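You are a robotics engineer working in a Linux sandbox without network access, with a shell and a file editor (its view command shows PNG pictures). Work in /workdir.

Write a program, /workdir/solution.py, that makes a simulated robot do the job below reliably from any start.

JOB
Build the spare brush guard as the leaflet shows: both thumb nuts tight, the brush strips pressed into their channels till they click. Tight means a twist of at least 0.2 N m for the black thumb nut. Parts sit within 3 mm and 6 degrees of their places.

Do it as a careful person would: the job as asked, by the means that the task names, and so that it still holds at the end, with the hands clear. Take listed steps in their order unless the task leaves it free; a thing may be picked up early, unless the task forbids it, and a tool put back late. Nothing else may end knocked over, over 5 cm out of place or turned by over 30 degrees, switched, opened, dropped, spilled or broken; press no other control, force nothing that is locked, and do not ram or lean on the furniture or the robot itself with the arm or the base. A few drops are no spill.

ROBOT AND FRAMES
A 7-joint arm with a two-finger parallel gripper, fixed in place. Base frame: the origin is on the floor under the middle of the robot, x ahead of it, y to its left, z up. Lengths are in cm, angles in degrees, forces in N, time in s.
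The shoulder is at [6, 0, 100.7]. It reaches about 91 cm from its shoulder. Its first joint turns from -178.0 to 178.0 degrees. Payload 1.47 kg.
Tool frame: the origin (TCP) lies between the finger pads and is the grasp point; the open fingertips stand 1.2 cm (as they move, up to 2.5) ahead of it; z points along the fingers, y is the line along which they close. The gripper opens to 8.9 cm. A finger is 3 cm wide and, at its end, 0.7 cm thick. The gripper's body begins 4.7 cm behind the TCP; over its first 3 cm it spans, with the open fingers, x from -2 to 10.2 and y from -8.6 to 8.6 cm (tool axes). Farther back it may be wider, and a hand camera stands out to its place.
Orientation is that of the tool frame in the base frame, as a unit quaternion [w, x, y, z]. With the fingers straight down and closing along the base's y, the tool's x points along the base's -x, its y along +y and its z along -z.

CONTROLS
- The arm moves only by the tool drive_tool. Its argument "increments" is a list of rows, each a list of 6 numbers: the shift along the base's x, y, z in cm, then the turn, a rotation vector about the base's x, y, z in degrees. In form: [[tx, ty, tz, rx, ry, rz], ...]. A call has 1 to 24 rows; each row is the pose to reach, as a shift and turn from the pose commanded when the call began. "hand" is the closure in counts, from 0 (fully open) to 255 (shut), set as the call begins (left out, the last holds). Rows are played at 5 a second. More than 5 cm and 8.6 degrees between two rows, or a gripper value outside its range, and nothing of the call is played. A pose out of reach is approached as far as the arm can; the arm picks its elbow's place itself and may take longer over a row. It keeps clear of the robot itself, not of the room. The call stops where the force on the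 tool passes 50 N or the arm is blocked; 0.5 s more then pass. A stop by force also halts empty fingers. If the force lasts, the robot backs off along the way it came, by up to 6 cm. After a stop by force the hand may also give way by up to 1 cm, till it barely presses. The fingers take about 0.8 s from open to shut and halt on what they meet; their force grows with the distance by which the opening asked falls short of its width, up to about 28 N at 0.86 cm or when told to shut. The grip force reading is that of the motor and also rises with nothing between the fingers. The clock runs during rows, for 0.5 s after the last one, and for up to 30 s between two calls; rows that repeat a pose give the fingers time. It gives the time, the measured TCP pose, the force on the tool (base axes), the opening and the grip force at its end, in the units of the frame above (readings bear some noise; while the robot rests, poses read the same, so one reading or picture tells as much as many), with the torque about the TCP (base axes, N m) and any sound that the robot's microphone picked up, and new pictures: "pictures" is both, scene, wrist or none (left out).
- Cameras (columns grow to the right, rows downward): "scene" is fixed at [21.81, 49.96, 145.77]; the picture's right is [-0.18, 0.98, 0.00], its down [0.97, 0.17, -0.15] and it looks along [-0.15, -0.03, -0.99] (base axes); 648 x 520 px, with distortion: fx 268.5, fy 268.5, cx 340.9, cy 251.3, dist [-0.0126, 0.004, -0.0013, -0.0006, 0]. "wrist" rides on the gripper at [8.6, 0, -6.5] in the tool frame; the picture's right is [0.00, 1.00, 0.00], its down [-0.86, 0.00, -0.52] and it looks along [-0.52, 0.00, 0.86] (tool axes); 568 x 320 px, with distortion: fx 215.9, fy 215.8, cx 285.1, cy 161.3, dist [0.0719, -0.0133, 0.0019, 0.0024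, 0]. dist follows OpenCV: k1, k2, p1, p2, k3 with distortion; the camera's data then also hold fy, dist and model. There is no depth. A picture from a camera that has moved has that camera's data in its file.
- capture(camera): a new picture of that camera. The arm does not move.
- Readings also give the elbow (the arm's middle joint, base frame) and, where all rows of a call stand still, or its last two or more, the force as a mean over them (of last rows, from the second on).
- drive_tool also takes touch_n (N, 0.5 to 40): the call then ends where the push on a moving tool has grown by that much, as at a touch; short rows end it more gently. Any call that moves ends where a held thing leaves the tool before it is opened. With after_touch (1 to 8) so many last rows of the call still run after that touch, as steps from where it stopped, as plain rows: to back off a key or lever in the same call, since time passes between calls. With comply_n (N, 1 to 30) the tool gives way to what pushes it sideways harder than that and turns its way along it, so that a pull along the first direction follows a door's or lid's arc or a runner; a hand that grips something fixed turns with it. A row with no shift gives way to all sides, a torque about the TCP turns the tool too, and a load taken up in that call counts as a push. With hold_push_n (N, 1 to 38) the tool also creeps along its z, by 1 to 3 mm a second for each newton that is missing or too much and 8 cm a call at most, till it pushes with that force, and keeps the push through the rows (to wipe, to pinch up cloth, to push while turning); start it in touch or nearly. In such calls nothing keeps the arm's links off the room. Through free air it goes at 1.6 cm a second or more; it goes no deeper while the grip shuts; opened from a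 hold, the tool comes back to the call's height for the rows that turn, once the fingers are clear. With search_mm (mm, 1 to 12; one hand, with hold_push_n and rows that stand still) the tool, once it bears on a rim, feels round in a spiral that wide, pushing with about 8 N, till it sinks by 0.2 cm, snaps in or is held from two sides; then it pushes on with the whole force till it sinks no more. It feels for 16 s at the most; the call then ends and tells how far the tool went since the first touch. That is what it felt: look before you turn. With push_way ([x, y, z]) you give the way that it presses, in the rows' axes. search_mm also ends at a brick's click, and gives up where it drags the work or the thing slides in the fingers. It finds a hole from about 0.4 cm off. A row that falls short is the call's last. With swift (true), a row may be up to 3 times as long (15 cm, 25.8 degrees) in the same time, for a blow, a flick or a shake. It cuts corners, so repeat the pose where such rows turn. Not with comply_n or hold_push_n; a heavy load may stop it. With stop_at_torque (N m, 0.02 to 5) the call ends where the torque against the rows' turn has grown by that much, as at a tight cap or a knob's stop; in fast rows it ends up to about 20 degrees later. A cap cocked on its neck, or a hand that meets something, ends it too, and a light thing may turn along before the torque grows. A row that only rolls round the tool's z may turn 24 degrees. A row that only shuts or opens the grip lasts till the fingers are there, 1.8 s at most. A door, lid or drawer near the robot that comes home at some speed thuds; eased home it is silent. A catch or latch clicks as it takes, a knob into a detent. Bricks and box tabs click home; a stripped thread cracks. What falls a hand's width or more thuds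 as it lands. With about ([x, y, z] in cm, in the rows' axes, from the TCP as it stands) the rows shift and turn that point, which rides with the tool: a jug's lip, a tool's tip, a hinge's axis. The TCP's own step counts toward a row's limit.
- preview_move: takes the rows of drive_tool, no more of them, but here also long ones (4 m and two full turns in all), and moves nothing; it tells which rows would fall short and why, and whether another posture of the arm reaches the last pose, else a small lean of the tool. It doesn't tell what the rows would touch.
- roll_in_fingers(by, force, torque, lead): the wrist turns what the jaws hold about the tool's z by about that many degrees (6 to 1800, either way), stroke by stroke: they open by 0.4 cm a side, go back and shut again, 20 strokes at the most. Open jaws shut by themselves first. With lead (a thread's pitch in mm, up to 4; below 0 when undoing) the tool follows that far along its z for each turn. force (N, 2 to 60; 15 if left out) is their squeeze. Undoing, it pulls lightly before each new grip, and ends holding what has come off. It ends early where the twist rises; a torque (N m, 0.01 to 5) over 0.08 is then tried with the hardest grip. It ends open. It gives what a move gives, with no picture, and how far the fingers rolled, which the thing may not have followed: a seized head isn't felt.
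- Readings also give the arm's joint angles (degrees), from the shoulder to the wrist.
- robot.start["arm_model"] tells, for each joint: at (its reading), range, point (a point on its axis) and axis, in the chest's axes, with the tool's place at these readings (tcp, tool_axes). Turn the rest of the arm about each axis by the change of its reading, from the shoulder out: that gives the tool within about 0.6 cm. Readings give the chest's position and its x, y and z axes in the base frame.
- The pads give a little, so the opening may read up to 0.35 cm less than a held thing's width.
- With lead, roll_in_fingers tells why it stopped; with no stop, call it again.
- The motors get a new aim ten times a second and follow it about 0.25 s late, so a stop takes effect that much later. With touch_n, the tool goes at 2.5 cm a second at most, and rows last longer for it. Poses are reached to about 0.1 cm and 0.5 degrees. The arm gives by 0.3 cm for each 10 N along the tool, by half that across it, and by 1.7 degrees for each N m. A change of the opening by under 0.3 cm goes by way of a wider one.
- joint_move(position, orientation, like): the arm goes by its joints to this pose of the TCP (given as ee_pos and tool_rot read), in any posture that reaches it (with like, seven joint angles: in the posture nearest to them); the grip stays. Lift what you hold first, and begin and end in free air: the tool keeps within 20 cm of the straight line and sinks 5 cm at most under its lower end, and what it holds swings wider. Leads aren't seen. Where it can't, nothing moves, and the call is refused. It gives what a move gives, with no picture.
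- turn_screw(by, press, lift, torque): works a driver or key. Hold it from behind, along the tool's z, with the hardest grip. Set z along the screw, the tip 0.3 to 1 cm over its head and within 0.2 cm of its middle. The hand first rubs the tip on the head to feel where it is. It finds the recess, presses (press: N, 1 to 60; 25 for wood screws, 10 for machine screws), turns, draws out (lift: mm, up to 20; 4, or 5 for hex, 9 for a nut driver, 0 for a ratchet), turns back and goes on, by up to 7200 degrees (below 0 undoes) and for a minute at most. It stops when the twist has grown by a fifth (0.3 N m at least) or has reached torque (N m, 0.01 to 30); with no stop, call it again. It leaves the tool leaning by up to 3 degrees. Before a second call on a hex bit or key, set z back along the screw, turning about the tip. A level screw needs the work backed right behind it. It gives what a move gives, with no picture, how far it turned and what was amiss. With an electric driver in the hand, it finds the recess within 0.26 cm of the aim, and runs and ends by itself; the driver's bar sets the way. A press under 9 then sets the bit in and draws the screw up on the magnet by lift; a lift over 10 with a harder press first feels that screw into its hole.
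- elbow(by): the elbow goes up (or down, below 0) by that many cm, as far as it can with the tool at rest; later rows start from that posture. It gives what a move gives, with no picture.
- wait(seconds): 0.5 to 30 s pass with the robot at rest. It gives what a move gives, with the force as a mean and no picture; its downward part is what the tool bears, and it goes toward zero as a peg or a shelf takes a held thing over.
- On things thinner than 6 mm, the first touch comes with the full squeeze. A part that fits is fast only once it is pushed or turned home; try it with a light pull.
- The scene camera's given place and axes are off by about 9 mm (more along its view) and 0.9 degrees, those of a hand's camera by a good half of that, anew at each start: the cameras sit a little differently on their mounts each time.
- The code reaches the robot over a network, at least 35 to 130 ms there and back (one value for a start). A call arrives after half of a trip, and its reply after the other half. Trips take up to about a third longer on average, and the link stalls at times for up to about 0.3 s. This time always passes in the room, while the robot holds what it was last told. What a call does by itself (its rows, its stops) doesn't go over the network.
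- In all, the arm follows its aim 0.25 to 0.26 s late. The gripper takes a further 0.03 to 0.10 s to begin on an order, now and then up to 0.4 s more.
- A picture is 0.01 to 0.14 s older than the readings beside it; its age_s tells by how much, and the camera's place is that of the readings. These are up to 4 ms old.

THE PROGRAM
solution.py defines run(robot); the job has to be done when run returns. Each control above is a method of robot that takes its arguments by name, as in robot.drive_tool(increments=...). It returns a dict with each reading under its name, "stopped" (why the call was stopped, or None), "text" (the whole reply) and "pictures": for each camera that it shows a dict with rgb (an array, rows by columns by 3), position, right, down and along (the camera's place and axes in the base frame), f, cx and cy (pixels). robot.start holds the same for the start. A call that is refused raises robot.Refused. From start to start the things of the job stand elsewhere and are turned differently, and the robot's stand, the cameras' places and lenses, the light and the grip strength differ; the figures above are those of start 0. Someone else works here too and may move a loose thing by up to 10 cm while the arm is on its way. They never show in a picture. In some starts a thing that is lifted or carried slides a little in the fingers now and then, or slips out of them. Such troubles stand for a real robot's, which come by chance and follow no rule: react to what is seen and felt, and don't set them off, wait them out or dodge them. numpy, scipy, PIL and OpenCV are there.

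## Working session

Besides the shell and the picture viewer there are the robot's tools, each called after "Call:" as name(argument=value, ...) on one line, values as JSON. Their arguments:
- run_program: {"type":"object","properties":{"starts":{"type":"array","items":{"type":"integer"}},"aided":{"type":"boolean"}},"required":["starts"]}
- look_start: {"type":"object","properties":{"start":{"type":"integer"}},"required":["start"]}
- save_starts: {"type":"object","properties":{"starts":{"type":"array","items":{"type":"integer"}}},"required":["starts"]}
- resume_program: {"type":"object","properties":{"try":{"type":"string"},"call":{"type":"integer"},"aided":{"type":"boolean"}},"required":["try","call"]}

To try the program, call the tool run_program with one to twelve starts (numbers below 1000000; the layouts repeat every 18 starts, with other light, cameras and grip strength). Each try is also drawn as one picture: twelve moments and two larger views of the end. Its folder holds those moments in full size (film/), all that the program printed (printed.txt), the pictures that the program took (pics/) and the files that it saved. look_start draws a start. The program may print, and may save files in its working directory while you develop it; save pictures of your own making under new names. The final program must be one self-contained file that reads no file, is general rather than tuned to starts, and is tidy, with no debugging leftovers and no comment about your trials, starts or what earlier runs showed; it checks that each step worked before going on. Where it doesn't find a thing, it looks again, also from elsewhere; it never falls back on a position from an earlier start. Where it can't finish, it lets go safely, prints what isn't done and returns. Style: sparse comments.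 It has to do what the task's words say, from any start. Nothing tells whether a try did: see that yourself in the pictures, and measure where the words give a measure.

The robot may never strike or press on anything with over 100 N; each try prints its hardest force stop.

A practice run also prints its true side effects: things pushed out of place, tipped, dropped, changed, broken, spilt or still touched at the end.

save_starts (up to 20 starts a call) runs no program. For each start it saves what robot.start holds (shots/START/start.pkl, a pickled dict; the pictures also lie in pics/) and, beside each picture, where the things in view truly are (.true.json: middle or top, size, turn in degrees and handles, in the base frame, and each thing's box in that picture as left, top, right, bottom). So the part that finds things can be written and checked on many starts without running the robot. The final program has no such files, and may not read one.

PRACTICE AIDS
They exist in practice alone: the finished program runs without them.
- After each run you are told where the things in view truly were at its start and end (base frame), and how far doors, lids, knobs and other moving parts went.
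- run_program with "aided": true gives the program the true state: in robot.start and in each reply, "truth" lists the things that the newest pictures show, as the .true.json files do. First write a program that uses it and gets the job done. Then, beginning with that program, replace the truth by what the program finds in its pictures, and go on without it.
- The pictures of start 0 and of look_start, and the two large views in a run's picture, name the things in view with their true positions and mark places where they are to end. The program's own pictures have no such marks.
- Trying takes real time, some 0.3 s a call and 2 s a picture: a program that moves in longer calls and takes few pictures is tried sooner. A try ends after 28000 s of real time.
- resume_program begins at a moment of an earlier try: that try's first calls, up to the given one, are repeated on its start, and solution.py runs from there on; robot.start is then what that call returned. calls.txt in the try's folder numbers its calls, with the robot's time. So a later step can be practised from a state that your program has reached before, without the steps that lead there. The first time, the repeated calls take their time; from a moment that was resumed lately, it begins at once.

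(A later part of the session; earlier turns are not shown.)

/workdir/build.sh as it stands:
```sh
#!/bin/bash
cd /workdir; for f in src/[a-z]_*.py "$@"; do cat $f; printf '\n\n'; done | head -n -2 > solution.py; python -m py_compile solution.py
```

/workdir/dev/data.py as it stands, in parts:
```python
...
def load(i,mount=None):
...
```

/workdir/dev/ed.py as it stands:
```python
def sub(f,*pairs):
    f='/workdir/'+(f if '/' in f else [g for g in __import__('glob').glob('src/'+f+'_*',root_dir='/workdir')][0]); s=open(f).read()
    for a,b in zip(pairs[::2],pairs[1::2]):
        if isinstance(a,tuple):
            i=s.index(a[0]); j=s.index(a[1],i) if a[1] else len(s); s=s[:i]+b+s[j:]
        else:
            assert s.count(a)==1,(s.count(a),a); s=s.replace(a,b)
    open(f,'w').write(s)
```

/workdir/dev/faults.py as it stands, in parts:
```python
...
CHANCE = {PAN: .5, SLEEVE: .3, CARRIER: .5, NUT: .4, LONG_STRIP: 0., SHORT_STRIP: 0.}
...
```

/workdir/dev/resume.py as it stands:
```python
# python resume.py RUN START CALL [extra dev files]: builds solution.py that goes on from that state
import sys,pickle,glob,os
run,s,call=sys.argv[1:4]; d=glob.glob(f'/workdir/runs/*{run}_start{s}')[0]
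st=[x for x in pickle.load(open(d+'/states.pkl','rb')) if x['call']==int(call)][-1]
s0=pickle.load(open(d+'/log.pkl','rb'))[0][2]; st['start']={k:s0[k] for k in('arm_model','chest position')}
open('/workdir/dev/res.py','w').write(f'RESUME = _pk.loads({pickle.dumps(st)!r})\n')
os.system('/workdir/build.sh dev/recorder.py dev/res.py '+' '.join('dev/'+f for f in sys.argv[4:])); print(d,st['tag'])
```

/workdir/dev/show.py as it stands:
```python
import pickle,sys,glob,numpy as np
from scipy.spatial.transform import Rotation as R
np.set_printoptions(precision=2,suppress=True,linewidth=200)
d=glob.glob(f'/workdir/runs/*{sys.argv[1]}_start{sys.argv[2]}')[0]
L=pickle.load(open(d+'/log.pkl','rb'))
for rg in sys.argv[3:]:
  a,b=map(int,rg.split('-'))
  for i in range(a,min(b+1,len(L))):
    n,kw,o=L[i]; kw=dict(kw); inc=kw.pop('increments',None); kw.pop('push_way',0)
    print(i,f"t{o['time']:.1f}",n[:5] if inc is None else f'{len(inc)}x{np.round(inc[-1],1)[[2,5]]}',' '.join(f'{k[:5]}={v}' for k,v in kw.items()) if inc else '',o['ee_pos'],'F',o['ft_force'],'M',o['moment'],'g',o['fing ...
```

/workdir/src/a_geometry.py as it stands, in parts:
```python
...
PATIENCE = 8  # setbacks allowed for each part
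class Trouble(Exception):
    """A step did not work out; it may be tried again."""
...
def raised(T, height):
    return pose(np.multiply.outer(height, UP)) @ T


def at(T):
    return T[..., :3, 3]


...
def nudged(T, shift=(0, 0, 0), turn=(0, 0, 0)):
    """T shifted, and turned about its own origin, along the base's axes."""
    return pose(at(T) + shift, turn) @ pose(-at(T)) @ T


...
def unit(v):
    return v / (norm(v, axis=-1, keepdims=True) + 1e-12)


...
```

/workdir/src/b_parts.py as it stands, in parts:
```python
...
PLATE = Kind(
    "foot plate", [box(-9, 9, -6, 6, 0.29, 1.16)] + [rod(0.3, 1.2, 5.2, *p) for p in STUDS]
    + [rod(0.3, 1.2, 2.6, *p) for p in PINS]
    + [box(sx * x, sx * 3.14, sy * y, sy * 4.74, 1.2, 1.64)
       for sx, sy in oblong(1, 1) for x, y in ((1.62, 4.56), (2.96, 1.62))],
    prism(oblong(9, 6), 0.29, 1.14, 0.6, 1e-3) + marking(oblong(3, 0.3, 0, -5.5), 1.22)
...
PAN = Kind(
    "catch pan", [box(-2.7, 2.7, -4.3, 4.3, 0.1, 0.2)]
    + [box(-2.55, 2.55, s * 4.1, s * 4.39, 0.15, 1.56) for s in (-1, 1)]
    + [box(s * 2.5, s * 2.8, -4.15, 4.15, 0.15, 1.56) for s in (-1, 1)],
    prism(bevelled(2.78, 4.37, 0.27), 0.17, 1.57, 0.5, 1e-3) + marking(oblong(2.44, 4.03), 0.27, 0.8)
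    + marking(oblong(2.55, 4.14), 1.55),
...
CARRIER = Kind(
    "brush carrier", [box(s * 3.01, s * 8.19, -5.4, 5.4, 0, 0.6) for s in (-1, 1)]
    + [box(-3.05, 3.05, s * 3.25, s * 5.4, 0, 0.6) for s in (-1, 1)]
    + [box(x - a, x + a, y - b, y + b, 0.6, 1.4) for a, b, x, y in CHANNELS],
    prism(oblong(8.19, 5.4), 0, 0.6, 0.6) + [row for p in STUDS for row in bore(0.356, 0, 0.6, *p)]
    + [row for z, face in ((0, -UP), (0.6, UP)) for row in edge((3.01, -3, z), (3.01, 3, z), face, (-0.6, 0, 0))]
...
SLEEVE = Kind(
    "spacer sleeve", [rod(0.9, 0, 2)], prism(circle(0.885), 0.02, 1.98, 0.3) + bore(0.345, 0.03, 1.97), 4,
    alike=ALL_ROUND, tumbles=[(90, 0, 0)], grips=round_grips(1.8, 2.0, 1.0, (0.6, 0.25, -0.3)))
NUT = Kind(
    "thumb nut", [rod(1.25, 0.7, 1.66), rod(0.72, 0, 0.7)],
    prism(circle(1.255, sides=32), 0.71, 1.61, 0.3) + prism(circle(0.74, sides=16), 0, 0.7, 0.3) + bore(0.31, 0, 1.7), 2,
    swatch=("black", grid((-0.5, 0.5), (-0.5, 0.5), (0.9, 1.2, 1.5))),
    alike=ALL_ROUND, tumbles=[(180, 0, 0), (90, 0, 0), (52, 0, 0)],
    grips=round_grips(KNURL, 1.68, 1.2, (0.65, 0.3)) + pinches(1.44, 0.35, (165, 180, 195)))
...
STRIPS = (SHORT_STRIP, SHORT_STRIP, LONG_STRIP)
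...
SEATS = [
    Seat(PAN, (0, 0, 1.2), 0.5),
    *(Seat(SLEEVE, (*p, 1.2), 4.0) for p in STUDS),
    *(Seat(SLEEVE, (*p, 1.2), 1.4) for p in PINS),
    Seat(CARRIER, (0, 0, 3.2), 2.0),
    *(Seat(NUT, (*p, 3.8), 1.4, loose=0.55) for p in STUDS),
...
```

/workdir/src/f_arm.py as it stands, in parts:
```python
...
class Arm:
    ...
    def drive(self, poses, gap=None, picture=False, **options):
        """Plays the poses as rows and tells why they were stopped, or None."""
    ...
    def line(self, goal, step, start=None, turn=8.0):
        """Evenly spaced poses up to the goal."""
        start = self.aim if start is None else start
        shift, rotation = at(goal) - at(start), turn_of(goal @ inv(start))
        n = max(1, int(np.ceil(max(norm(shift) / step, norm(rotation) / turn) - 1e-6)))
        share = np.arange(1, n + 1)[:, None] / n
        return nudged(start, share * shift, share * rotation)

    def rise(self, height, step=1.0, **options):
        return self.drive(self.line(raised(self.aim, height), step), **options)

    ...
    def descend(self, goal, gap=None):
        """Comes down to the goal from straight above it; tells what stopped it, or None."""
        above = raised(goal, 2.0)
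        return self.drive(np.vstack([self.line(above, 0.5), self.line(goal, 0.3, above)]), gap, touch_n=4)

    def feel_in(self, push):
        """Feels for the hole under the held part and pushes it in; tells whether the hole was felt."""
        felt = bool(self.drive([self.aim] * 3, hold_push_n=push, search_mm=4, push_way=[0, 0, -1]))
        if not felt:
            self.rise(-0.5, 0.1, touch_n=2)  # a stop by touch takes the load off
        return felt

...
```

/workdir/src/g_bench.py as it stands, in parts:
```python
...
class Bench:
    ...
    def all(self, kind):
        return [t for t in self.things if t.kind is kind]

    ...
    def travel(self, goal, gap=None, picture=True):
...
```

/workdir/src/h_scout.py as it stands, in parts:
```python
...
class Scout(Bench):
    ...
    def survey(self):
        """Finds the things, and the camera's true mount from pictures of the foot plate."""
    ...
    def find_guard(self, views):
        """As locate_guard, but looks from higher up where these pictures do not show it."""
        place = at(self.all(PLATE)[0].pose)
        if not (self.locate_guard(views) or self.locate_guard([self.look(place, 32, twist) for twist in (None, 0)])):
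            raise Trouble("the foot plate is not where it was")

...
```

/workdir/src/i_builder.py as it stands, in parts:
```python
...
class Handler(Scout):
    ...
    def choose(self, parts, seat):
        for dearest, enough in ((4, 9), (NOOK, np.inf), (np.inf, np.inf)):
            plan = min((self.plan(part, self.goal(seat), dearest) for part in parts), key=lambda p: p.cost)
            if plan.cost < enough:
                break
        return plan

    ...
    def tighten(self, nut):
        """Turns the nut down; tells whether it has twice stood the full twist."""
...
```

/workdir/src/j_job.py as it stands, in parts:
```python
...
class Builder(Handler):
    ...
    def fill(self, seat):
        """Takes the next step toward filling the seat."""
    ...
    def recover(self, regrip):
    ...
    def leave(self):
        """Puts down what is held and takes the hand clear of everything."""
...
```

Call:
resume_program(try="032_start78", call=329)

```text
start 78: the program ran to its end; ended at 704 s after 29 calls; force stops 0; side effects: none; picture: runs/035_start78/film.png
truly, at the start (base frame, cm): guard foot plate middle [33.8, 35.7, 76.6], turned 61.0 degrees; catch pan middle [12.2, 36.8, 74.8], turned 141.0 degrees; spacer sleeve middle [52.6, -2.1, 75.0], turned -75.0 degrees; spacer sleeve middle [42.4, 27.1, 75.0], turned -130.0 degrees; spacer sleeve middle [63.6, 16.6, 75.0], turned -90.0 degrees; spacer sleeve middle [19.7, 30.1, 75.0], turned -91.0 degrees; brush carrier middle [15.9, 52.7, 74.7], turned 119.0 degrees; black thumb nut middle [31.5, 13.5, 75.3], turned -134.0 degrees; black thumb nut middle [72.5, 16.9, 74.8], turned 1.0 degrees; long brush strip middle [50.7, 20.6, 77.9], turned -135.0 degrees; short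 brush strip middle [46.0, 17.9, 77.9], turned -45.0 degrees; short brush strip middle [53.8, 10.2, 77.9], turned -45.0 degrees
truly, at the end (base frame, cm): guard foot plate middle [33.9, 35.5, 76.6], turned 61.0 degrees; catch pan middle [33.9, 35.6, 76.0], turned 61.0 degrees; brush carrier middle [33.9, 35.6, 77.9], turned 61.0 degrees; black thumb nut middle [33.6, 43.4, 78.6], turned 32.0 degrees; black thumb nut middle [27.1, 31.5, 78.6], turned -36.0 degrees; long brush strip middle [32.0, 32.2, 81.2], turned -119.0 degrees; short brush strip middle [37.5, 33.6, 81.2], turned 61.0 degrees; short brush strip middle [30.3, 37.5, 81.2], turned 61.0 degrees; guard leaflet middle [49.4, 46.6, 88.7], turned -45.0 degrees; brush board middle [48.1, 12.3, 74.6], turned -45.0 degrees
truly, parts that move: sample box left lid wing turns from 90 (shut) to 0 (open) degrees: 0 at the start, 0 to 0 on the way, 0 at the end; sample box left side turns from 90 (shut) to 0 (open) degrees: 0 at the start, 0 to 0 on the way, 0 at the end
The brush guard is built.
real 46 cpu 2
```

```bash
cd /workdir/dev && python show.py 35 78 3-10 20-30
```

```text
3 t650.2 20x[-5.9  0.2] touch=3 [30.31, 37.36, 82.53] F [-0.4, -1.3, -0.8] M [0.03, 0.0, 0.01] g 1.0   
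4 t651.9 5x[-0.6  0. ] touch=3.5 [30.34, 37.37, 82.14] F [0.1, 0.2, 0.0] M [-0.02, 0.0, 0.0] g 1.0 in row 5: the force on the tool changed by  
5 t656.1 3x[ 0. -0.] hold_=6 searc=4 [30.32, 37.61, 81.33] F [0.8, 0.4, 1.0] M [-0.03, -0.02, -0.02] g 1.0 in row 3: it sank and bears again, or is h snap [-0.03, 0.23, -0.78]
6 t657.1 1x[ 0. -0.] hand=198 [30.31, 37.6, 81.32] F [-0.7, 0.4, 0.7] M [-0.03, 0.01, -0.03] g 2.02   
7 t659.3 8x[ 7.8 -0. ]  [30.39, 37.64, 89.09] F [-0.8, 0.9, 0.5] M [-0.03, 0.02, -0.02] g 2.02   
8 t660.1 1x[ 0.4 -0. ]  [30.41, 37.59, 89.47] F [0.2, -0.2, 0.2] M [0.0, 0.01, 0.04] g 2.02   
9 t661.9 joint  [29.68, 37.34, 91.23] F [0.2, 0.1, -0.1] M [-0.03, -0.01, -0.01] g 2.02   
10 t663.3 1x[0. 0.] hand=0 pictu=wrist [29.72, 37.37, 91.21] F [0.5, 0.3, 0.3] M [-0.02, 0.01, 0.02] g 8.86   
20 t688.0 20x[-5.9 -0.1] touch=3 [37.61, 33.57, 82.74] F [0.5, 0.0, -0.4] M [0.02, 0.0, 0.0] g 1.0   
21 t689.6 5x[-0.7  0. ] touch=3.5 [37.57, 33.66, 82.06] F [-0.4, 1.4, 2.1] M [0.0, 0.01, -0.02] g 1.0   
22 t692.4 3x[ 0. -0.] hold_=6 searc=4 [37.55, 33.74, 81.46] F [-0.6, 0.7, -0.5] M [0.07, -0.01, 0.02] g 1.0 in row 3: it sank and bears again, or is h snap [-0.03, 0.08, -0.6]
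23 t693.3 1x[ 0. -0.] hand=198 [37.54, 33.73, 81.45] F [0.2, -0.1, -0.9] M [-0.02, 0.01, 0.0] g 2.01   
24 t695.5 8x[ 7.8 -0. ]  [37.53, 33.77, 89.2] F [0.8, 0.0, 0.0] M [0.0, -0.02, -0.01] g 2.01   
25 t697.5 joint  [36.78, 33.58, 91.25] F [-0.3, 0.2, 1.2] M [0.01, -0.02, -0.01] g 2.01   
26 t699.0 1x[0. 0.] hand=0 pictu=wrist [36.77, 33.58, 91.23] F [0.2, 0.0, -0.4] M [0.03, 0.02, -0.02] g 8.89   
27 t701.8 joint  [37.56, 32.84, 91.18] F [-0.2, -0.8, -0.7] M [0.01, 0.0, 0.02] g 8.89   
28 t702.6 1x[ 0. -0.] hand=0 pictu=wrist [37.56, 32.85, 91.18] F [-1.0, 0.0, -0.5] M [-0.05, -0.01, 0.02] g 8.89   
29 t704.1 4x[ 6.8 -0. ]  [37.4, 32.76, 97.93] F [-0.2, -0.1, -0.2] M [0.05, -0.01, 0.0] g 8.85   
```

```bash
cd /workdir/dev && python - <<'E'
from ed import sub
sub('f', '''        """Feels for the hole under the held part and pushes it in; tells whether the hole was felt."""
        felt = bool(self.drive([self.aim] * 3, hold_push_n=push, search_mm=4, push_way=[0, 0, -1]))
        if not felt:
            self.rise(-0.5, 0.1, touch_n=2)  # a stop by touch takes the load off
        return felt
''','''        """Feels for the hole under the held part and pushes it in; the closing touch takes the load off."""
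        if not self.drive([self.aim] * 3, hold_push_n=push, search_mm=4, push_way=[0, 0, -1]):
            self.rise(-0.5, 0.1, touch_n=2)
''')
sub('i', '''            for push in (25, 36):
                if arm.clicks > clicks or not arm.feel_in(push):
                    break
''','''            if arm.clicks == clicks:
                arm.feel_in(25)
''')
E
python show.py 25 66 126-132 138-156; cat ../runs/025_start66/printed.txt; python show.py 25 63 140-150;  cat ../runs/025_start63/printed.txt;  grep -l "pop" ../runs/*/calls.txt
```

```text
126 t292.1 21x[9.8 3.3] pictu=wrist [40.12, 56.22, 88.47] F [0.6, 0.3, -0.7] M [-0.03, -0.03, 0.02] g 1.01   
127 t296.8 20x[-5.9 -0. ] touch=3 [40.05, 56.37, 82.52] F [-0.8, 0.4, -0.5] M [-0.03, 0.02, 0.01] g 1.01   
128 t299.0 9x[-1.3 -0. ] touch=3.5 [40.11, 56.29, 81.89] F [0.2, -0.7, 0.4] M [0.02, 0.02, 0.01] g 1.01 in row 7: the force on the tool changed by  
129 t300.4 5x[-0.7  0. ] touch=3.5 [40.13, 56.26, 81.84] F [0.5, -0.4, -0.3] M [-0.03, -0.01, 0.0] g 1.01 in row 4: the force on the tool changed by  
130 t303.3 3x[0. 0.] hold_=25 searc=4 [40.04, 56.27, 81.24] F [0.9, -1.8, 1.6] M [0.02, 0.01, 0.0] g 1.01 in row 3: it sank and bears again, or is h snap [-0.09, -0.05, -0.56]
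131 t304.3 1x[ 0. -0.] hand=197 [40.11, 56.32, 81.22] F [0.1, -0.6, 1.0] M [0.01, 0.01, 0.06] g 2.02   
132 t306.6 8x[ 7.8 -0. ]  [40.12, 56.25, 88.84] F [1.0, 0.8, -0.2] M [-0.03, 0.0, -0.01] g 2.02   
138 t317.1 joint  [40.3, 55.66, 91.88] F [0.3, 1.2, -0.7] M [0.01, 0.01, 0.0] g 8.89   
139 t318.5 4x[-0.7 -0. ] hand=0 pictu=wrist [40.26, 55.64, 91.12] F [0.6, -0.3, -0.5] M [0.0, -0.01, 0.02] g 8.89   
140 t319.7 2x[ 3.9 -0. ]  [40.12, 55.59, 95.08] F [0.2, -0.3, -0.1] M [-0.02, 0.01, -0.05] g 8.89   
141 t323.0 joint  [58.7, 28.98, 88.4] F [0.2, 0.4, 0.6] M [0.0, -0.04, -0.02] g 8.89   
142 t324.4 4x[-3.4 -0. ] hand=155 pictu=wrist [58.63, 28.94, 85.03] F [0.7, -0.4, 0.2] M [0.02, 0.03, 0.01] g 3.53   
143 t328.1 15x[-5.5 -0. ] touch=4 hand=198 [58.95, 28.9, 79.62] F [1.2, 0.6, 0.0] M [-0.05, 0.0, -0.01] g 2.0   
144 t329.3 1x[ 0. -0.] hand=255 [58.94, 28.9, 79.61] F [0.8, -0.4, 0.6] M [-0.01, 0.01, -0.02] g 1.09   
145 t330.4 2x[ 1.2 -0. ]  [58.9, 28.71, 80.94] F [-0.5, 0.5, -1.2] M [0.02, 0.0, 0.04] g 1.09   
146 t336.1 24x[ 8.2 92.7]  [40.33, 50.89, 89.04] F [0.2, -0.6, 0.7] M [-0.01, 0.01, 0.03] g 1.09   
147 t337.1 2x[-0.5  0. ] pictu=wrist [40.34, 50.9, 89.0] F [-1.0, -0.7, 7.1] M [0.11, -0.06, 0.03] g 1.09   
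148 t338.3 20x[-5.9  0. ] touch=3 [40.38, 50.86, 89.04] F [-0.2, -0.6, 1.6] M [0.02, 0.01, -0.01] g 1.09 in row 2: the force on the tool changed by  
149 t339.6 24x[-3.5 -0. ] touch=3.5 [40.39, 50.81, 89.04] F [-0.3, 0.0, 1.3] M [-0.03, -0.01, -0.02] g 1.09 in row 3: the force on the tool changed by  
150 t347.2 3x[ 0. -0.] hold_=25 searc=4 [39.54, 49.65, 82.93] F [0.3, -0.2, 1.4] M [0.01, 0.0, 0.01] g 1.06 in row 3: it sank and bears again, or is h pop [-0.87, -1.15, -6.07]
151 t350.6 14x[5.5 0. ] touch=15 [39.56, 49.71, 88.33] F [0.2, -0.4, -0.8] M [-0.01, 0.0, 0.01] g 1.06   
152 t355.1 17x[-4.1 -2.9] pictu=wrist [50.01, 27.12, 84.4] F [-0.5, 0.2, -1.0] M [-0.02, 0.0, -0.05] g 1.06   
153 t356.0 1x[0. 0.]  [49.98, 27.13, 84.4] F [0.4, -0.9, 0.0] M [0.01, 0.03, -0.02] g 1.06   
154 t361.5 24x[-4.7  0. ] touch=2.5 [49.92, 27.09, 79.76] F [-0.8, 0.2, 0.6] M [0.0, -0.02, -0.04] g 1.06 in row 24: the force on the tool changed b  
155 t362.6 1x[0. 0.] hand=196 [49.91, 27.09, 79.76] F [1.3, 0.2, -0.1] M [-0.01, -0.03, -0.04] g 2.03   
156 t364.8 8x[7.8 0. ]  [49.88, 26.95, 87.58] F [-0.3, 0.2, 0.5] M [-0.03, -0.03, 0.02] g 2.03   
slid [ 0.3 -0.9] 9 91 91 t195  row 15: the held thing left the tool; the commanded pose is n
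115 t264 long brush strip did not go home
slid [ 0.3 -1.4] -10 146 156 t365 short brush strip did not go home
slid [-0.2 -1.1] 5 183 The brush guard is built.
real 589 cpu 34
140 t313.0 14x[-5.4 -0. ] touch=4 hand=198 [62.31, 25.16, 79.65] F [-1.1, -0.8, -0.6] M [0.01, -0.01, -0.03] g 2.03   
141 t314.0 1x[0. 0.] hand=255 [62.34, 25.26, 79.67] F [-0.6, 0.3, 0.7] M [0.0, 0.02, -0.01] g 1.07   
142 t315.0 2x[1.2 0. ]  [62.33, 25.25, 80.83] F [-0.6, -1.2, -0.2] M [-0.01, 0.01, -0.02] g 1.07   
143 t320.6 24x[ 7.7 -7.5]  [49.05, 51.16, 89.22] F [-1.0, -2.8, 9.5] M [0.15, 0.26, 0.05] g 1.07   
144 t321.4 1x[-0.1 -0. ] pictu=wrist [49.07, 51.17, 89.22] F [-1.0, -2.2, 9.0] M [0.15, 0.27, 0.05] g 1.07   
145 t322.6 20x[-5.9  0.2] touch=3 [49.04, 51.13, 89.23] F [-1.1, 0.5, 0.6] M [0.03, -0.04, -0.03] g 1.07 in row 3: the force on the tool changed by  
146 t323.9 24x[-3.6 -0. ] touch=3.5 [48.96, 51.07, 89.24] F [0.3, 0.3, 0.1] M [0.0, -0.01, 0.0] g 1.07 in row 4: the force on the tool changed by  
147 t334.4 3x[ 0. -0.] hold_=25 searc=4 [49.0, 51.11, 83.61] F [-0.3, -0.2, 0.8] M [-0.07, 0.0, 0.01] g 1.07 in row 3: it sank and bears again, or is h  [0.05, 0.07, -5.59]
148 t337.6 13x[ 4.9 -0. ] touch=15 [49.06, 51.12, 88.53] F [-1.1, -0.5, -0.2] M [-0.04, 0.03, 0.02] g 1.07   
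149 t341.6 15x[-4.7  8.4] pictu=wrist [31.77, 40.43, 83.79] F [-0.5, 0.2, 0.4] M [0.03, 0.0, -0.02] g 1.07   
150 t342.4 1x[0. 0.]  [31.8, 40.41, 83.79] F [0.0, -0.1, 0.2] M [0.02, 0.01, -0.02] g 1.07   
76 t162  row 8: the held thing left the tool; the commanded pose is no
slid [-1.1 -1.8] -5 103 114 t255 long brush strip did not go home
slid [ 0.2 -1.5] 6 143 153 t351 short brush strip did not go home
slid [ 1.3 -2. ] -4 182 191 t443 short brush strip did not go home
The brush guard is built.
real 680 cpu 35
```

```bash
cd /workdir/dev && python - <<'E'
import pickle,glob,collections
C=collections.Counter()
for d in sorted(glob.glob('/workdir/runs/0[23]*_start*')):
    try: L=pickle.load(open(d+'/log.pkl','rb'))
    except Exception: continue
    h=[(i,o['heard']) for i,(n,kw,o) in enumerate(L) if o.get('heard')]
    C.update(str(x[1]) for x in h)
    if any(x[1] not in('snap','thud') for x in h): print(d[-11:],h)
print(C)
L=pickle.load(open('/workdir/runs/025_start66/log.pkl','rb'))
for i,(n,kw,o) in enumerate(L):
    if i>130:
        s=[(t['name'][:5],t['centre'],t.get('size')) for t in o.get('truth',[]) if 'long' in t['name']]
        if s: print(i,s)
E
grep "inspect" ../runs/025_start66/notes.txt; ls ../runs/025_start66
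```

```text
022_start44 [(291, 'snap'), (305, 'snap'), (323, 'pop'), (347, 'pop')]
025_start63 [(130, 'snap'), (166, 'snap'), (182, 'pop'), (204, 'snap')]
025_start66 [(130, 'snap'), (150, 'pop'), (171, 'snap'), (186, 'snap')]
Counter({'snap': 109, 'pop': 4, 'thud': 1})
131 [('long ', [40.0, 56.3, 81.2], [1.2, 9.2, 6.7])]
132 [('long ', [40.0, 56.3, 81.2], [1.2, 9.2, 6.7])]
133 [('long ', [40.0, 56.3, 81.2], [1.2, 9.2, 6.7])]
134 [('long ', [40.0, 56.3, 81.2], [1.2, 9.2, 6.7])]
135 [('long ', [40.0, 56.3, 81.2], [1.2, 9.2, 6.7])]
136 [('long ', [40.0, 56.3, 81.2], [1.2, 9.2, 6.7])]
137 [('long ', [40.0, 56.3, 81.2], [1.2, 9.2, 6.7])]
138 [('long ', [40.0, 56.3, 81.2], [1.2, 9.2, 6.7])]
139 [('long ', [40.0, 56.3, 81.2], [1.2, 9.2, 6.7])]
140 [('long ', [40.0, 56.3, 81.2], [1.2, 9.2, 6.7])]
141 [('long ', [40.0, 56.3, 81.2], [1.2, 9.2, 6.7])]
142 [('long ', [40.0, 56.3, 81.2], [1.2, 9.2, 6.7])]
143 [('long ', [40.0, 56.3, 81.2], [1.2, 9.2, 6.7])]
144 [('long ', [40.0, 56.3, 81.2], [1.2, 9.2, 6.7])]
145 [('long ', [40.0, 56.3, 81.2], [1.2, 9.2, 6.7])]
146 [('long ', [40.0, 56.3, 81.2], [1.2, 9.2, 6.7])]
147 [('long ', [40.0, 56.3, 81.2], [1.2, 9.2, 6.7])]
148 [('long ', [40.0, 56.3, 81.2], [1.2, 9.2, 6.7])]
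149 [('long ', [40.0, 56.3, 81.2], [1.2, 9.2, 6.7])]
150 [('long ', [40.2, 56.5, 81.2], [1.2, 9.2, 6.7])]
151 [('long ', [40.3, 56.6, 81.2], [1.2, 9.2, 6.7])]
152 [('long ', [40.3, 56.6, 81.2], [1.2, 9.2, 6.7])]
153 [('long ', [40.3, 56.6, 81.2], [1.2, 9.2, 6.7])]
154 [('long ', [40.3, 56.6, 81.2], [1.2, 9.2, 6.7])]
155 [('long ', [40.3, 56.6, 81.2], [1.2, 9.2, 6.7])]
156 [('long ', [40.3, 56.6, 81.2], [1.2, 9.2, 6.7])]
157 [('long ', [40.3, 56.6, 81.2], [1.2, 9.2, 6.7])]
158 [('long ', [40.3, 56.6, 81.2], [1.2, 9.2, 6.7])]
159 [('long ', [40.3, 56.6, 81.2], [1.2, 9.2, 6.7])]
160 [('long ', [40.3, 56.6, 81.2], [1.2, 9.2, 6.7])]
161 [('long ', [40.3, 56.6, 81.2], [1.2, 9.2, 6.7])]
162 [('long ', [40.3, 56.6, 81.2], [1.2, 9.2, 6.7])]
163 [('long ', [40.3, 56.6, 81.2], [1.2, 9.2, 6.7])]
164 [('long ', [40.3, 56.6, 81.2], [1.2, 9.2, 6.7])]
165 [('long ', [40.3, 56.6, 81.2], [1.2, 9.2, 6.7])]
166 [('long ', [40.3, 56.6, 81.2], [1.2, 9.2, 6.7])]
167 [('long ', [40.3, 56.6, 81.2], [1.2, 9.2, 6.7])]
168 [('long ', [40.3, 56.6, 81.2], [1.2, 9.2, 6.7])]
169 [('long ', [40.3, 56.6, 81.2], [1.2, 9.2, 6.7])]
170 [('long ', [40.3, 56.6, 81.2], [1.2, 9.2, 6.7])]
171 [('long ', [40.3, 56.6, 81.2], [1.2, 9.2, 6.7])]
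172 [('long ', [40.3, 56.6, 81.2], [1.2, 9.2, 6.7])]
173 [('long ', [40.3, 56.6, 81.2], [1.2, 9.2, 6.7])]
174 [('long ', [40.3, 56.6, 81.2], [1.2, 9.2, 6.7])]
175 [('long ', [40.3, 56.6, 81.2], [1.2, 9.2, 6.7])]
176 [('long ', [40.3, 56.6, 81.2], [1.2, 9.2, 6.7])]
177 [('long ', [40.3, 56.6, 81.2], [1.2, 9.2, 6.7])]
178 [('long ', [40.3, 56.6, 81.2], [1.2, 9.2, 6.7])]
179 [('long ', [40.3, 56.6, 81.2], [1.2, 9.2, 6.7])]
180 [('long ', [40.3, 56.6, 81.2], [1.2, 9.2, 6.7])]
181 [('long ', [40.3, 56.6, 81.2], [1.2, 9.2, 6.7])]
182 [('long ', [40.3, 56.6, 81.2], [1.2, 9.2, 6.7])]
183 [('long ', [40.3, 56.6, 81.2], [1.2, 9.2, 6.7])]
184 [('long ', [40.3, 56.6, 81.2], [1.2, 9.2, 6.7])]
185 [('long ', [40.3, 56.6, 81.2], [1.2, 9.2, 6.7])]
186 [('long ', [40.0, 56.2, 81.3], [1.2, 9.2, 6.7])]
187 [('long ', [40.1, 56.3, 81.3], [1.2, 9.2, 6.7])]
188 [('long ', [40.1, 56.3, 81.3], [1.2, 9.2, 6.7])]
189 [('long ', [40.1, 56.3, 81.3], [1.2, 9.2, 6.7])]
190 [('long ', [40.1, 56.3, 81.3], [1.2, 9.2, 6.7])]
191 [('long ', [40.1, 56.3, 81.3], [1.2, 9.2, 6.7])]
192 [('long ', [40.1, 56.3, 81.3], [1.2, 9.2, 6.7])]
193 [('long ', [40.1, 56.3, 81.3], [1.2, 9.2, 6.7])]
139 t318 inspect long brush strip 0.64 [ 0.07 -0.12 -0.24] 2.09
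177 t413 inspect short brush strip 0.65 [-0.01 -0.02  0.03] 1.47
192 t452 inspect short brush strip 0.60 [0.04 0.02 0.18] 1.77
calls.txt
film
film.png
log.pkl
notes.txt
pics
printed.txt
solution.py
states.pkl
```

```bash
cd /workdir/dev && python show.py 25 63 176-186; python show.py 25 66 183-187;  python show.py 22 44 321-324 345-348; python - <<'E'
import pickle
L=pickle.load(open('/workdir/runs/025_start66/log.pkl','rb'))
print(L[186][2]['text'][-330:]); print(L[150][2]['text'][-200:])
E
```

```text
176 t401.9 1x[1.2 0. ]  [49.03, 50.43, 99.59] F [0.4, 0.0, 0.8] M [0.0, 0.01, 0.01] g 8.85   
177 t405.2 joint  [54.38, 33.2, 90.3] F [-0.1, -0.3, 0.3] M [-0.02, -0.04, 0.04] g 8.85   
178 t406.8 5x[-5.2 -0. ] hand=155 pictu=wrist [54.37, 33.21, 85.07] F [-0.1, -0.2, -0.3] M [-0.01, 0.04, 0.01] g 3.45   
179 t410.2 14x[-4.9  0. ] touch=4 hand=198 [55.31, 32.28, 80.19] F [0.0, 0.9, 0.2] M [0.01, 0.04, -0.03] g 2.03   
180 t411.4 1x[0. 0.] hand=255 [55.3, 32.28, 80.17] F [0.0, 0.6, 0.1] M [-0.01, 0.02, 0.0] g 1.1   
181 t412.3 2x[1.2 0. ]  [55.3, 32.27, 81.46] F [0.0, -0.1, -0.7] M [0.02, 0.0, 0.0] g 1.1   
182 t416.2 15x[ 7.1 -7.5] pictu=wrist [42.48, 46.0, 88.4] F [0.2, -0.1, -0.1] M [0.0, -0.02, 0.02] g 1.1  pop 
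183 t419.0 20x[-5.9 -0.4] touch=3 [42.46, 46.0, 85.75] F [1.4, -0.8, 0.9] M [-0.02, 0.01, -0.03] g 1.1 in row 11: the force on the tool changed b  
184 t420.2 24x[-3.5  0. ] touch=3.5 [42.45, 46.04, 85.76] F [1.7, -1.7, 1.3] M [-0.03, -0.04, -0.04] g 1.1 in row 3: the force on the tool changed by  
185 t427.4 3x[ 0. -0.] hold_=25 searc=4 [43.44, 44.9, 83.42] F [-0.3, -1.9, 1.8] M [-0.06, -0.01, -0.14] g 1.1 in row 3: it sank and bears again, or is h  [1.01, -1.17, -2.32]
186 t430.6 13x[ 5. -0.] touch=15 [43.43, 45.02, 88.36] F [-0.5, 0.7, -0.4] M [-0.04, -0.02, 0.02] g 1.1   
183 t428.3 24x[8.1 2.5] pictu=wrist [34.47, 56.12, 88.43] F [0.3, -0.3, -0.4] M [-0.04, -0.01, 0.02] g 1.04   
184 t432.9 20x[-5.9 -0. ] touch=3 [34.38, 56.21, 83.23] F [0.1, 0.7, -0.1] M [0.01, 0.0, 0.02] g 1.04 in row 20: the force on the tool changed b  
185 t434.2 14x[-2.  0.] touch=3.5 [34.43, 56.25, 83.24] F [-0.2, 0.4, 0.7] M [0.02, -0.02, 0.01] g 1.04 in row 4: the force on the tool changed by  
186 t442.5 3x[ 0. -0.] hold_=25 searc=4 [34.07, 55.73, 82.28] F [-0.3, -0.3, 2.2] M [0.04, 0.03, -0.02] g 1.04 in row 3: it sank and bears again, or is h snap [-0.39, -0.58, -0.93]
187 t443.5 1x[0. 0.] hand=196 [34.1, 55.86, 82.2] F [-0.3, 0.4, -0.5] M [-0.01, -0.02, -0.01] g 2.02   
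321 t601.8 3x[0. 0.] hold_=25 searc=4 [49.12, 29.94, 80.34] F [-0.2, -0.5, 0.7] M [0.01, 0.0, -0.01] g 1.08 in row 3: it sank and bears again, or is h  [0.44, -0.89, -1.65]
322 t603.9 8x[3.1 0. ] touch=15 [49.09, 29.94, 83.46] F [-0.8, -1.3, -0.1] M [-0.01, -0.02, 0.01] g 1.08   
323 t609.3 24x[-2.8 -0. ] pictu=wrist [40.39, 48.12, 84.4] F [7.1, -4.9, 6.2] M [-0.39, -0.4, 0.33] g 1.88 in row 18: the force on the tool passed it pop 
324 t610.9 1x[0. 0.] hand=172 [40.53, 48.07, 84.4] F [-0.1, 0.5, 0.1] M [0.0, 0.01, 0.01] g 2.89   
345 t656.0 17x[-6.9 -1.4] touch=4 hand=198 [41.12, 36.77, 81.31] F [0.7, -0.5, 0.7] M [0.06, -0.03, 0.02] g 1.96   
346 t657.2 1x[0. 0.] hand=255 [41.12, 36.75, 81.33] F [-0.2, -0.4, 0.7] M [-0.01, -0.01, -0.06] g 0.98   
347 t658.1 2x[1.2 0. ]  [41.13, 36.73, 82.53] F [0.7, -0.6, -0.3] M [0.04, -0.01, 0.01] g 0.98  pop 
348 t661.7 14x[ 0.9 89.7] pictu=wrist [37.32, 42.41, 83.37] F [0.3, -0.1, -0.3] M [0.01, -0.02, 0.02] g 0.98   
 about the tool's z of: [180.0, -220.0]
the tool went since the first touch: [-0.39, -0.58, -0.93]
chest position: [0.01, 0.01, 100.7]
chest axes: [[1.0, 0.0, 0.0], [0.0, 1.0, 0.0001], [0.0, -0.0001, 1.0]]
heard: snap
stopped in row 3: it sank and bears again, or is held from two sides; the commanded pose is now the measured one
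0.01, 100.7]
chest axes: [[1.0, 0.0, 0.0], [0.0, 1.0, 0.0], [0.0, 0.0, 1.0]]
heard: pop
stopped in row 3: it sank and bears again, or is held from two sides; the commanded pose is now the measured one
```

```bash
cd /workdir/dev && python - <<'E'
from ed import sub
sub('f', """        self.clicks = 0
""", """        self.clicks, self.popped = 0, False
""", """        self.clicks += any(sound in str(reply.get("heard")) for sound in ("snap", "click"))
""", """        heard = str(reply.get("heard"))
        self.clicks += "snap" in heard or "click" in heard
        self.popped |= "pop" in heard
""")
sub('i', """            if arm.clicks == clicks:
""", """            if arm.clicks == clicks and short < 4:
""", """    def room_to_turn(self, nut):
""", '''    def press_again(self, strip):
        """Pushes a fitted strip down once more; tells whether the fingers found it."""
        arm, plan = self.arm, self.choose([strip], strip.seat)
        hold = inv(strip.pose) @ plan.tool
        self.find_guard([self.travel(raised(plan.tool, 7), plan.width + 2.5)])
        stopped = arm.descend(strip.pose @ hold, plan.width + 1.0) or arm.drive(arm.aim, 0)
        found = not stopped and abs(arm.gap - plan.width) < 0.35
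        if found:
            arm.feel_in(25)
        arm.drive(arm.aim, plan.width + 1.0)
        arm.rise(7)
        return found

    def room_to_turn(self, nut):
''')
sub('j', """        self.done, self.doubts = [], []
""", """        self.done, self.jolted, self.doubts = [], [], []
""", """            fast = self.tighten(part)
""", """            fast = self.tighten(part)
        elif part in self.jolted:
            fast = self.press_again(part)
""", ("    def build(self):", "    def leave(self):"), '''    def next_seat(self):
        """The first seat that is not done. After the pop of a strip coming loose, no strip counts as done."""
        if self.arm.popped and not self.held:
            self.arm.popped = False
            self.jolted = [t for t in self.things if t.seat and t.kind in STRIPS]
            self.done = [seat for seat in self.done if seat.kind not in STRIPS]
        return next((seat for seat in SEATS if seat not in self.done), None)

    def build(self):
        self.survey()
        failures, upset = collections.Counter(), False
        while seat := self.next_seat():
            try:
                if upset:
                    self.recover(regrip=failures[seat] % 2 == 0)
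                upset = False
                self.fill(seat)
            except Trouble:
                failures[seat] += 1
                upset = not upset or bool(self.held)
                if failures[seat] > PATIENCE:
                    raise

''')
E
cat ed.py; sed -n '/def next_seat/,/def run/p' ../src/j_job.py
```

```text
def sub(f,*pairs):
    f='/workdir/'+(f if '/' in f else [g for g in __import__('glob').glob('src/'+f+'_*',root_dir='/workdir')][0]); s=open(f).read()
    for a,b in zip(pairs[::2],pairs[1::2]):
        if isinstance(a,tuple):
            i=s.index(a[0]); j=s.index(a[1],i) if a[1] else len(s); s=s[:i]+b+s[j:]
        else:
            assert s.count(a)==1,(s.count(a),a); s=s.replace(a,b)
    open(f,'w').write(s)
    def next_seat(self):
        """The first seat that is not done. After the pop of a strip coming loose, no strip counts as done."""
        if self.arm.popped and not self.held:
            self.arm.popped = False
            self.jolted = [t for t in self.things if t.seat and t.kind in STRIPS]
            self.done = [seat for seat in self.done if seat.kind not in STRIPS]
        return next((seat for seat in SEATS if seat not in self.done), None)

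    def build(self):
        self.survey()
        failures, upset = collections.Counter(), False
        while seat := self.next_seat():
            try:
                if upset:
                    self.recover(regrip=failures[seat] % 2 == 0)
                upset = False
                self.fill(seat)
            except Trouble:
                failures[seat] += 1
                upset = not upset or bool(self.held)
                if failures[seat] > PATIENCE:
                    raise

    def leave(self):
        """Puts down what is held and takes the hand clear of everything."""
        try:
            if self.held and self.holding():
                self.set_aside()
        except Trouble:
            self.arm.rise(TABLE - at(self.arm.tool)[2], 0.4, touch_n=3)
        if self.held:
            self.let_go(self.arm.tool @ self.in_hand)
        self.arm.rise(max(1.0, TABLE + 24 - at(self.arm.tool)[2]), 2.0)


def run(robot):
```

```bash
cd /workdir/dev && python - <<'E'
from ed import sub
sub('j', ("    def next_seat(self):", "    def leave(self):"), '''    def check_strips(self):
        """After the pop of a strip coming loose, no strip counts as done."""
        if self.arm.popped and not self.held:
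            self.arm.popped = False
            self.jolted = [t for t in self.things if t.seat and t.kind in STRIPS]
            self.done = [seat for seat in self.done if seat.kind not in STRIPS]
            raise Trouble("a brush strip came loose")

    def left(self):
        return [seat for seat in SEATS if seat not in self.done]

    def build(self):
        self.survey()
        steps, failures, upset = collections.Counter(), collections.Counter(), False
        while self.left():
            seat = self.left()[0]
            steps[seat] += 1
            if steps[seat] > 5 * PATIENCE:
                raise Trouble(f"the {seat.kind.name} could not be got into a grip that fits")
            try:
                if upset:
                    self.recover(regrip=failures[seat] % 2 == 0)
                upset = False
                self.fill(seat)
                self.check_strips()
            except Trouble:
                failures[seat] += 1
                upset = not upset or bool(self.held)
                if failures[seat] > PATIENCE:
                    raise

''', """        left = [seat.kind.name for seat in SEATS if seat not in builder.done]
        print(f"Stopped, because {trouble}. Not done: {', '.join(left)}.")
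""", """        print(f"Stopped, because {trouble}. Not done: {', '.join(seat.kind.name for seat in builder.left())}.")
""", "    if len(builder.done) == len(SEATS) and not builder.doubts:", "    if not builder.left() and not builder.doubts:")
sub('a', "PATIENCE = 8 ", "PATIENCE = 12 ")
E
cat > knock.py <<'E'
_T3 = Traced
class Traced(_T3):
    knocked = False
    def finish(s, part):
        super().finish(part)
        if part.seat is SEATS[9] and not s.knocked:
            s.knocked = True; a = s.arm
            strip = next(t for t in s.things if t.seat is SEATS[8])
            tool = s.choose([strip], strip.seat).tool
            out = unit((at(strip.pose) - at(s.all(PLATE)[0].pose)) * [1, 1, 0])
            T = nudged(raised(tool, 4.6), 2.2 * out)
            s.travel(raised(T, 3), 0.01, picture=False); a.rise(-3)
            for k in range(12):
                a.drive(a.line(nudged(a.aim, -0.25 * out), 0.25))
                print(k, a.reply['ft_force'], a.reply.get('heard'), end='; ')
                if a.popped: break
            a.drive(a.line(T, 0.4)); a.rise(3); print(a.reply.get('heard'))
E
grep " fill " ../runs/032_start73/notes.txt | tail -9; python resume.py 032 73 $(grep " fill 9" ../runs/032_start73/notes.txt | tail -1 | cut -d' ' -f1) knock.py
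```

```text
238 t486 fill 8
243 t497 fill 8
249 t514 fill 8
253 t521 fill 9
258 t532 fill 9
263 t548 fill 9
268 t555 fill 10
273 t566 fill 10
278 t580 fill 10
/workdir/runs/032_start73 fill
```

Call:
resume_program(try="032_start73", call=263)

```text
start 73: the program ran to its end; ended at 676 s after 65 calls; force stops 0; side effects: none; picture: runs/036_start73/film.png
truly, at the start (base frame, cm): guard foot plate middle [37.7, 35.2, 76.6], turned 28.0 degrees; catch pan middle [21.5, 46.8, 74.8], turned 66.0 degrees; spacer sleeve middle [66.8, 12.5, 75.0], turned 58.0 degrees; spacer sleeve middle [44.3, 51.1, 75.0], turned -157.0 degrees; spacer sleeve middle [64.0, 22.0, 75.6], turned -174.0 degrees; spacer sleeve middle [56.3, 9.9, 75.6], turned 86.0 degrees; brush carrier middle [31.9, 58.3, 74.7], turned -43.0 degrees; black thumb nut middle [40.9, 20.9, 75.4], turned 79.0 degrees; black thumb nut middle [53.9, 39.5, 74.8], turned -135.0 degrees; long brush strip middle [57.9, 29.2, 77.9], turned -135.0 degrees; short brush strip middle [53.1, 26.5, 77.9], turned -45.0 degrees; short brush strip middle [60.9, 18.8, 77.9], turned -45.0 degrees
truly, at the end (base frame, cm): guard foot plate middle [38.3, 35.3, 76.6], turned 29.0 degrees; catch pan middle [38.3, 35.3, 76.0], turned 29.0 degrees; brush carrier middle [38.4, 35.3, 77.9], turned 29.0 degrees; black thumb nut middle [30.4, 35.5, 78.6], turned 51.0 degrees; black thumb nut middle [42.4, 42.1, 78.6], turned -160.0 degrees; long brush strip middle [35.0, 33.4, 81.2], turned -151.0 degrees; short brush strip middle [40.4, 31.7, 81.2], turned 29.0 degrees; short brush strip middle [36.4, 38.8, 81.2], turned 29.0 degrees; brush board middle [55.3, 20.9, 74.6], turned -45.0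 degrees; guard leaflet middle [54.3, 55.7, 88.7], turned -44.0 degrees
truly, parts that move: sample box left side turns from 90 (shut) to 0 (open) degrees: 0 at the start, 0 to 0 on the way, 0 at the end; sample box left back ear turns from 90 (shut) to 0 (open) degrees: 0 at the start, 0 to 0 on the way, 0 at the end
0 [-0.1, -0.1, 0.4] None; 1 [-5.1, -1.8, 1.7] None; 2 [-3.0, -0.5, 0.3] None; 3 [-6.8, -3.5, 3.4] None; 4 [-12.5, -7.2, 7.7] None; 5 [-15.9, -9.6, 7.8] None; 6 [-18.4, -9.8, 10.5] None; 7 [-19.6, -10.2, 10.4] None; 8 [-10.7, -5.0, 4.2] pop; None
The brush guard is built.
real 145 cpu 2
```

```bash
cd /workdir/dev && grep -v " there" ../runs/036_start73/notes.txt | cut -c1-120; python show.py 36 73 0-200 | grep -E "snap|pop|searc"
```

```text
0 t548 fill 9
5 t555 inspect short brush strip 0.65 [0.08 0.05 0.05] 1.84
5 t555 plan long brush strip 1.61 [ 34.4   33.28  81.36  -0.    -0.   117.96] stop None
26 t582 fill 8
26 t582 plan long brush strip 1.62 [ 34.92  33.51  81.36  -0.    -0.   118.28] stop None
37 t611 inspect long brush strip 0.71 [-0.04  0.06  0.11] 1.72
37 t611 fill 9
37 t611 plan short brush strip 0.00 [36.65 38.99 81.36 -0.    0.   28.4 ] stop None
49 t642 inspect short brush strip 0.59 [0.19 0.08 0.09] 1.44
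49 t642 fill 10
49 t642 plan short brush strip 0.15 [ 53.18  26.52  78.19   0.     0.   -44.94] stop None
54 t653 fill 10
55 t657  in hand [0. 0. 0.] [0. 0. 0.] (array([0.67]), array([9.]))
60 t669 fill 10
64 t675 inspect short brush strip 0.64 [-0.05  0.01 -0.03] 1.81
17 t566.1 1x[ 0. -0.]  [33.95, 33.13, 85.87] F [-10.7, -5.0, 4.2] M [-0.08, 0.07, 0.0] g 0.0  pop 
29 t589.0 1x[ 0. -0.] hand=255 [35.29, 33.72, 81.35] F [-2.3, -1.2, -0.6] M [-0.07, 0.04, 0.01] g 1.0  snap 
30 t599.6 3x[ 0. -0.] hold_=25 searc=4 [35.13, 33.53, 81.33] F [-1.1, 0.4, 0.3] M [-0.06, 0.0, 0.07] g 1.0 in row 3: it sank and bears again, or is h  [-0.16, -0.18, -0.02]
42 t631.5 3x[ 0. -0.] hold_=25 searc=4 [36.44, 38.88, 81.26] F [1.2, 1.2, -0.6] M [-0.07, 0.07, 0.0] g 1.0 in row 3: it sank and bears again, or is h  [-0.18, -0.15, -0.03]
58 t665.2 6x[-0.8  0. ] touch=3.5 [40.4, 31.67, 81.42] F [2.8, 1.0, -1.9] M [0.0, 0.07, 0.01] g 0.97 in row 6: the force on the tool changed by snap 
```

```bash
cd /workdir && tar czf bak/src_2100.tgz src dev/*.py && cat > dev/faults3.py <<'E'
CHANCE.update({PAN: .2, SLEEVE: .3, CARRIER: .2, NUT: 1.0})
E
./build.sh dev/recorder.py dev/faults.py dev/faults3.py
```

```text
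(no output)
```

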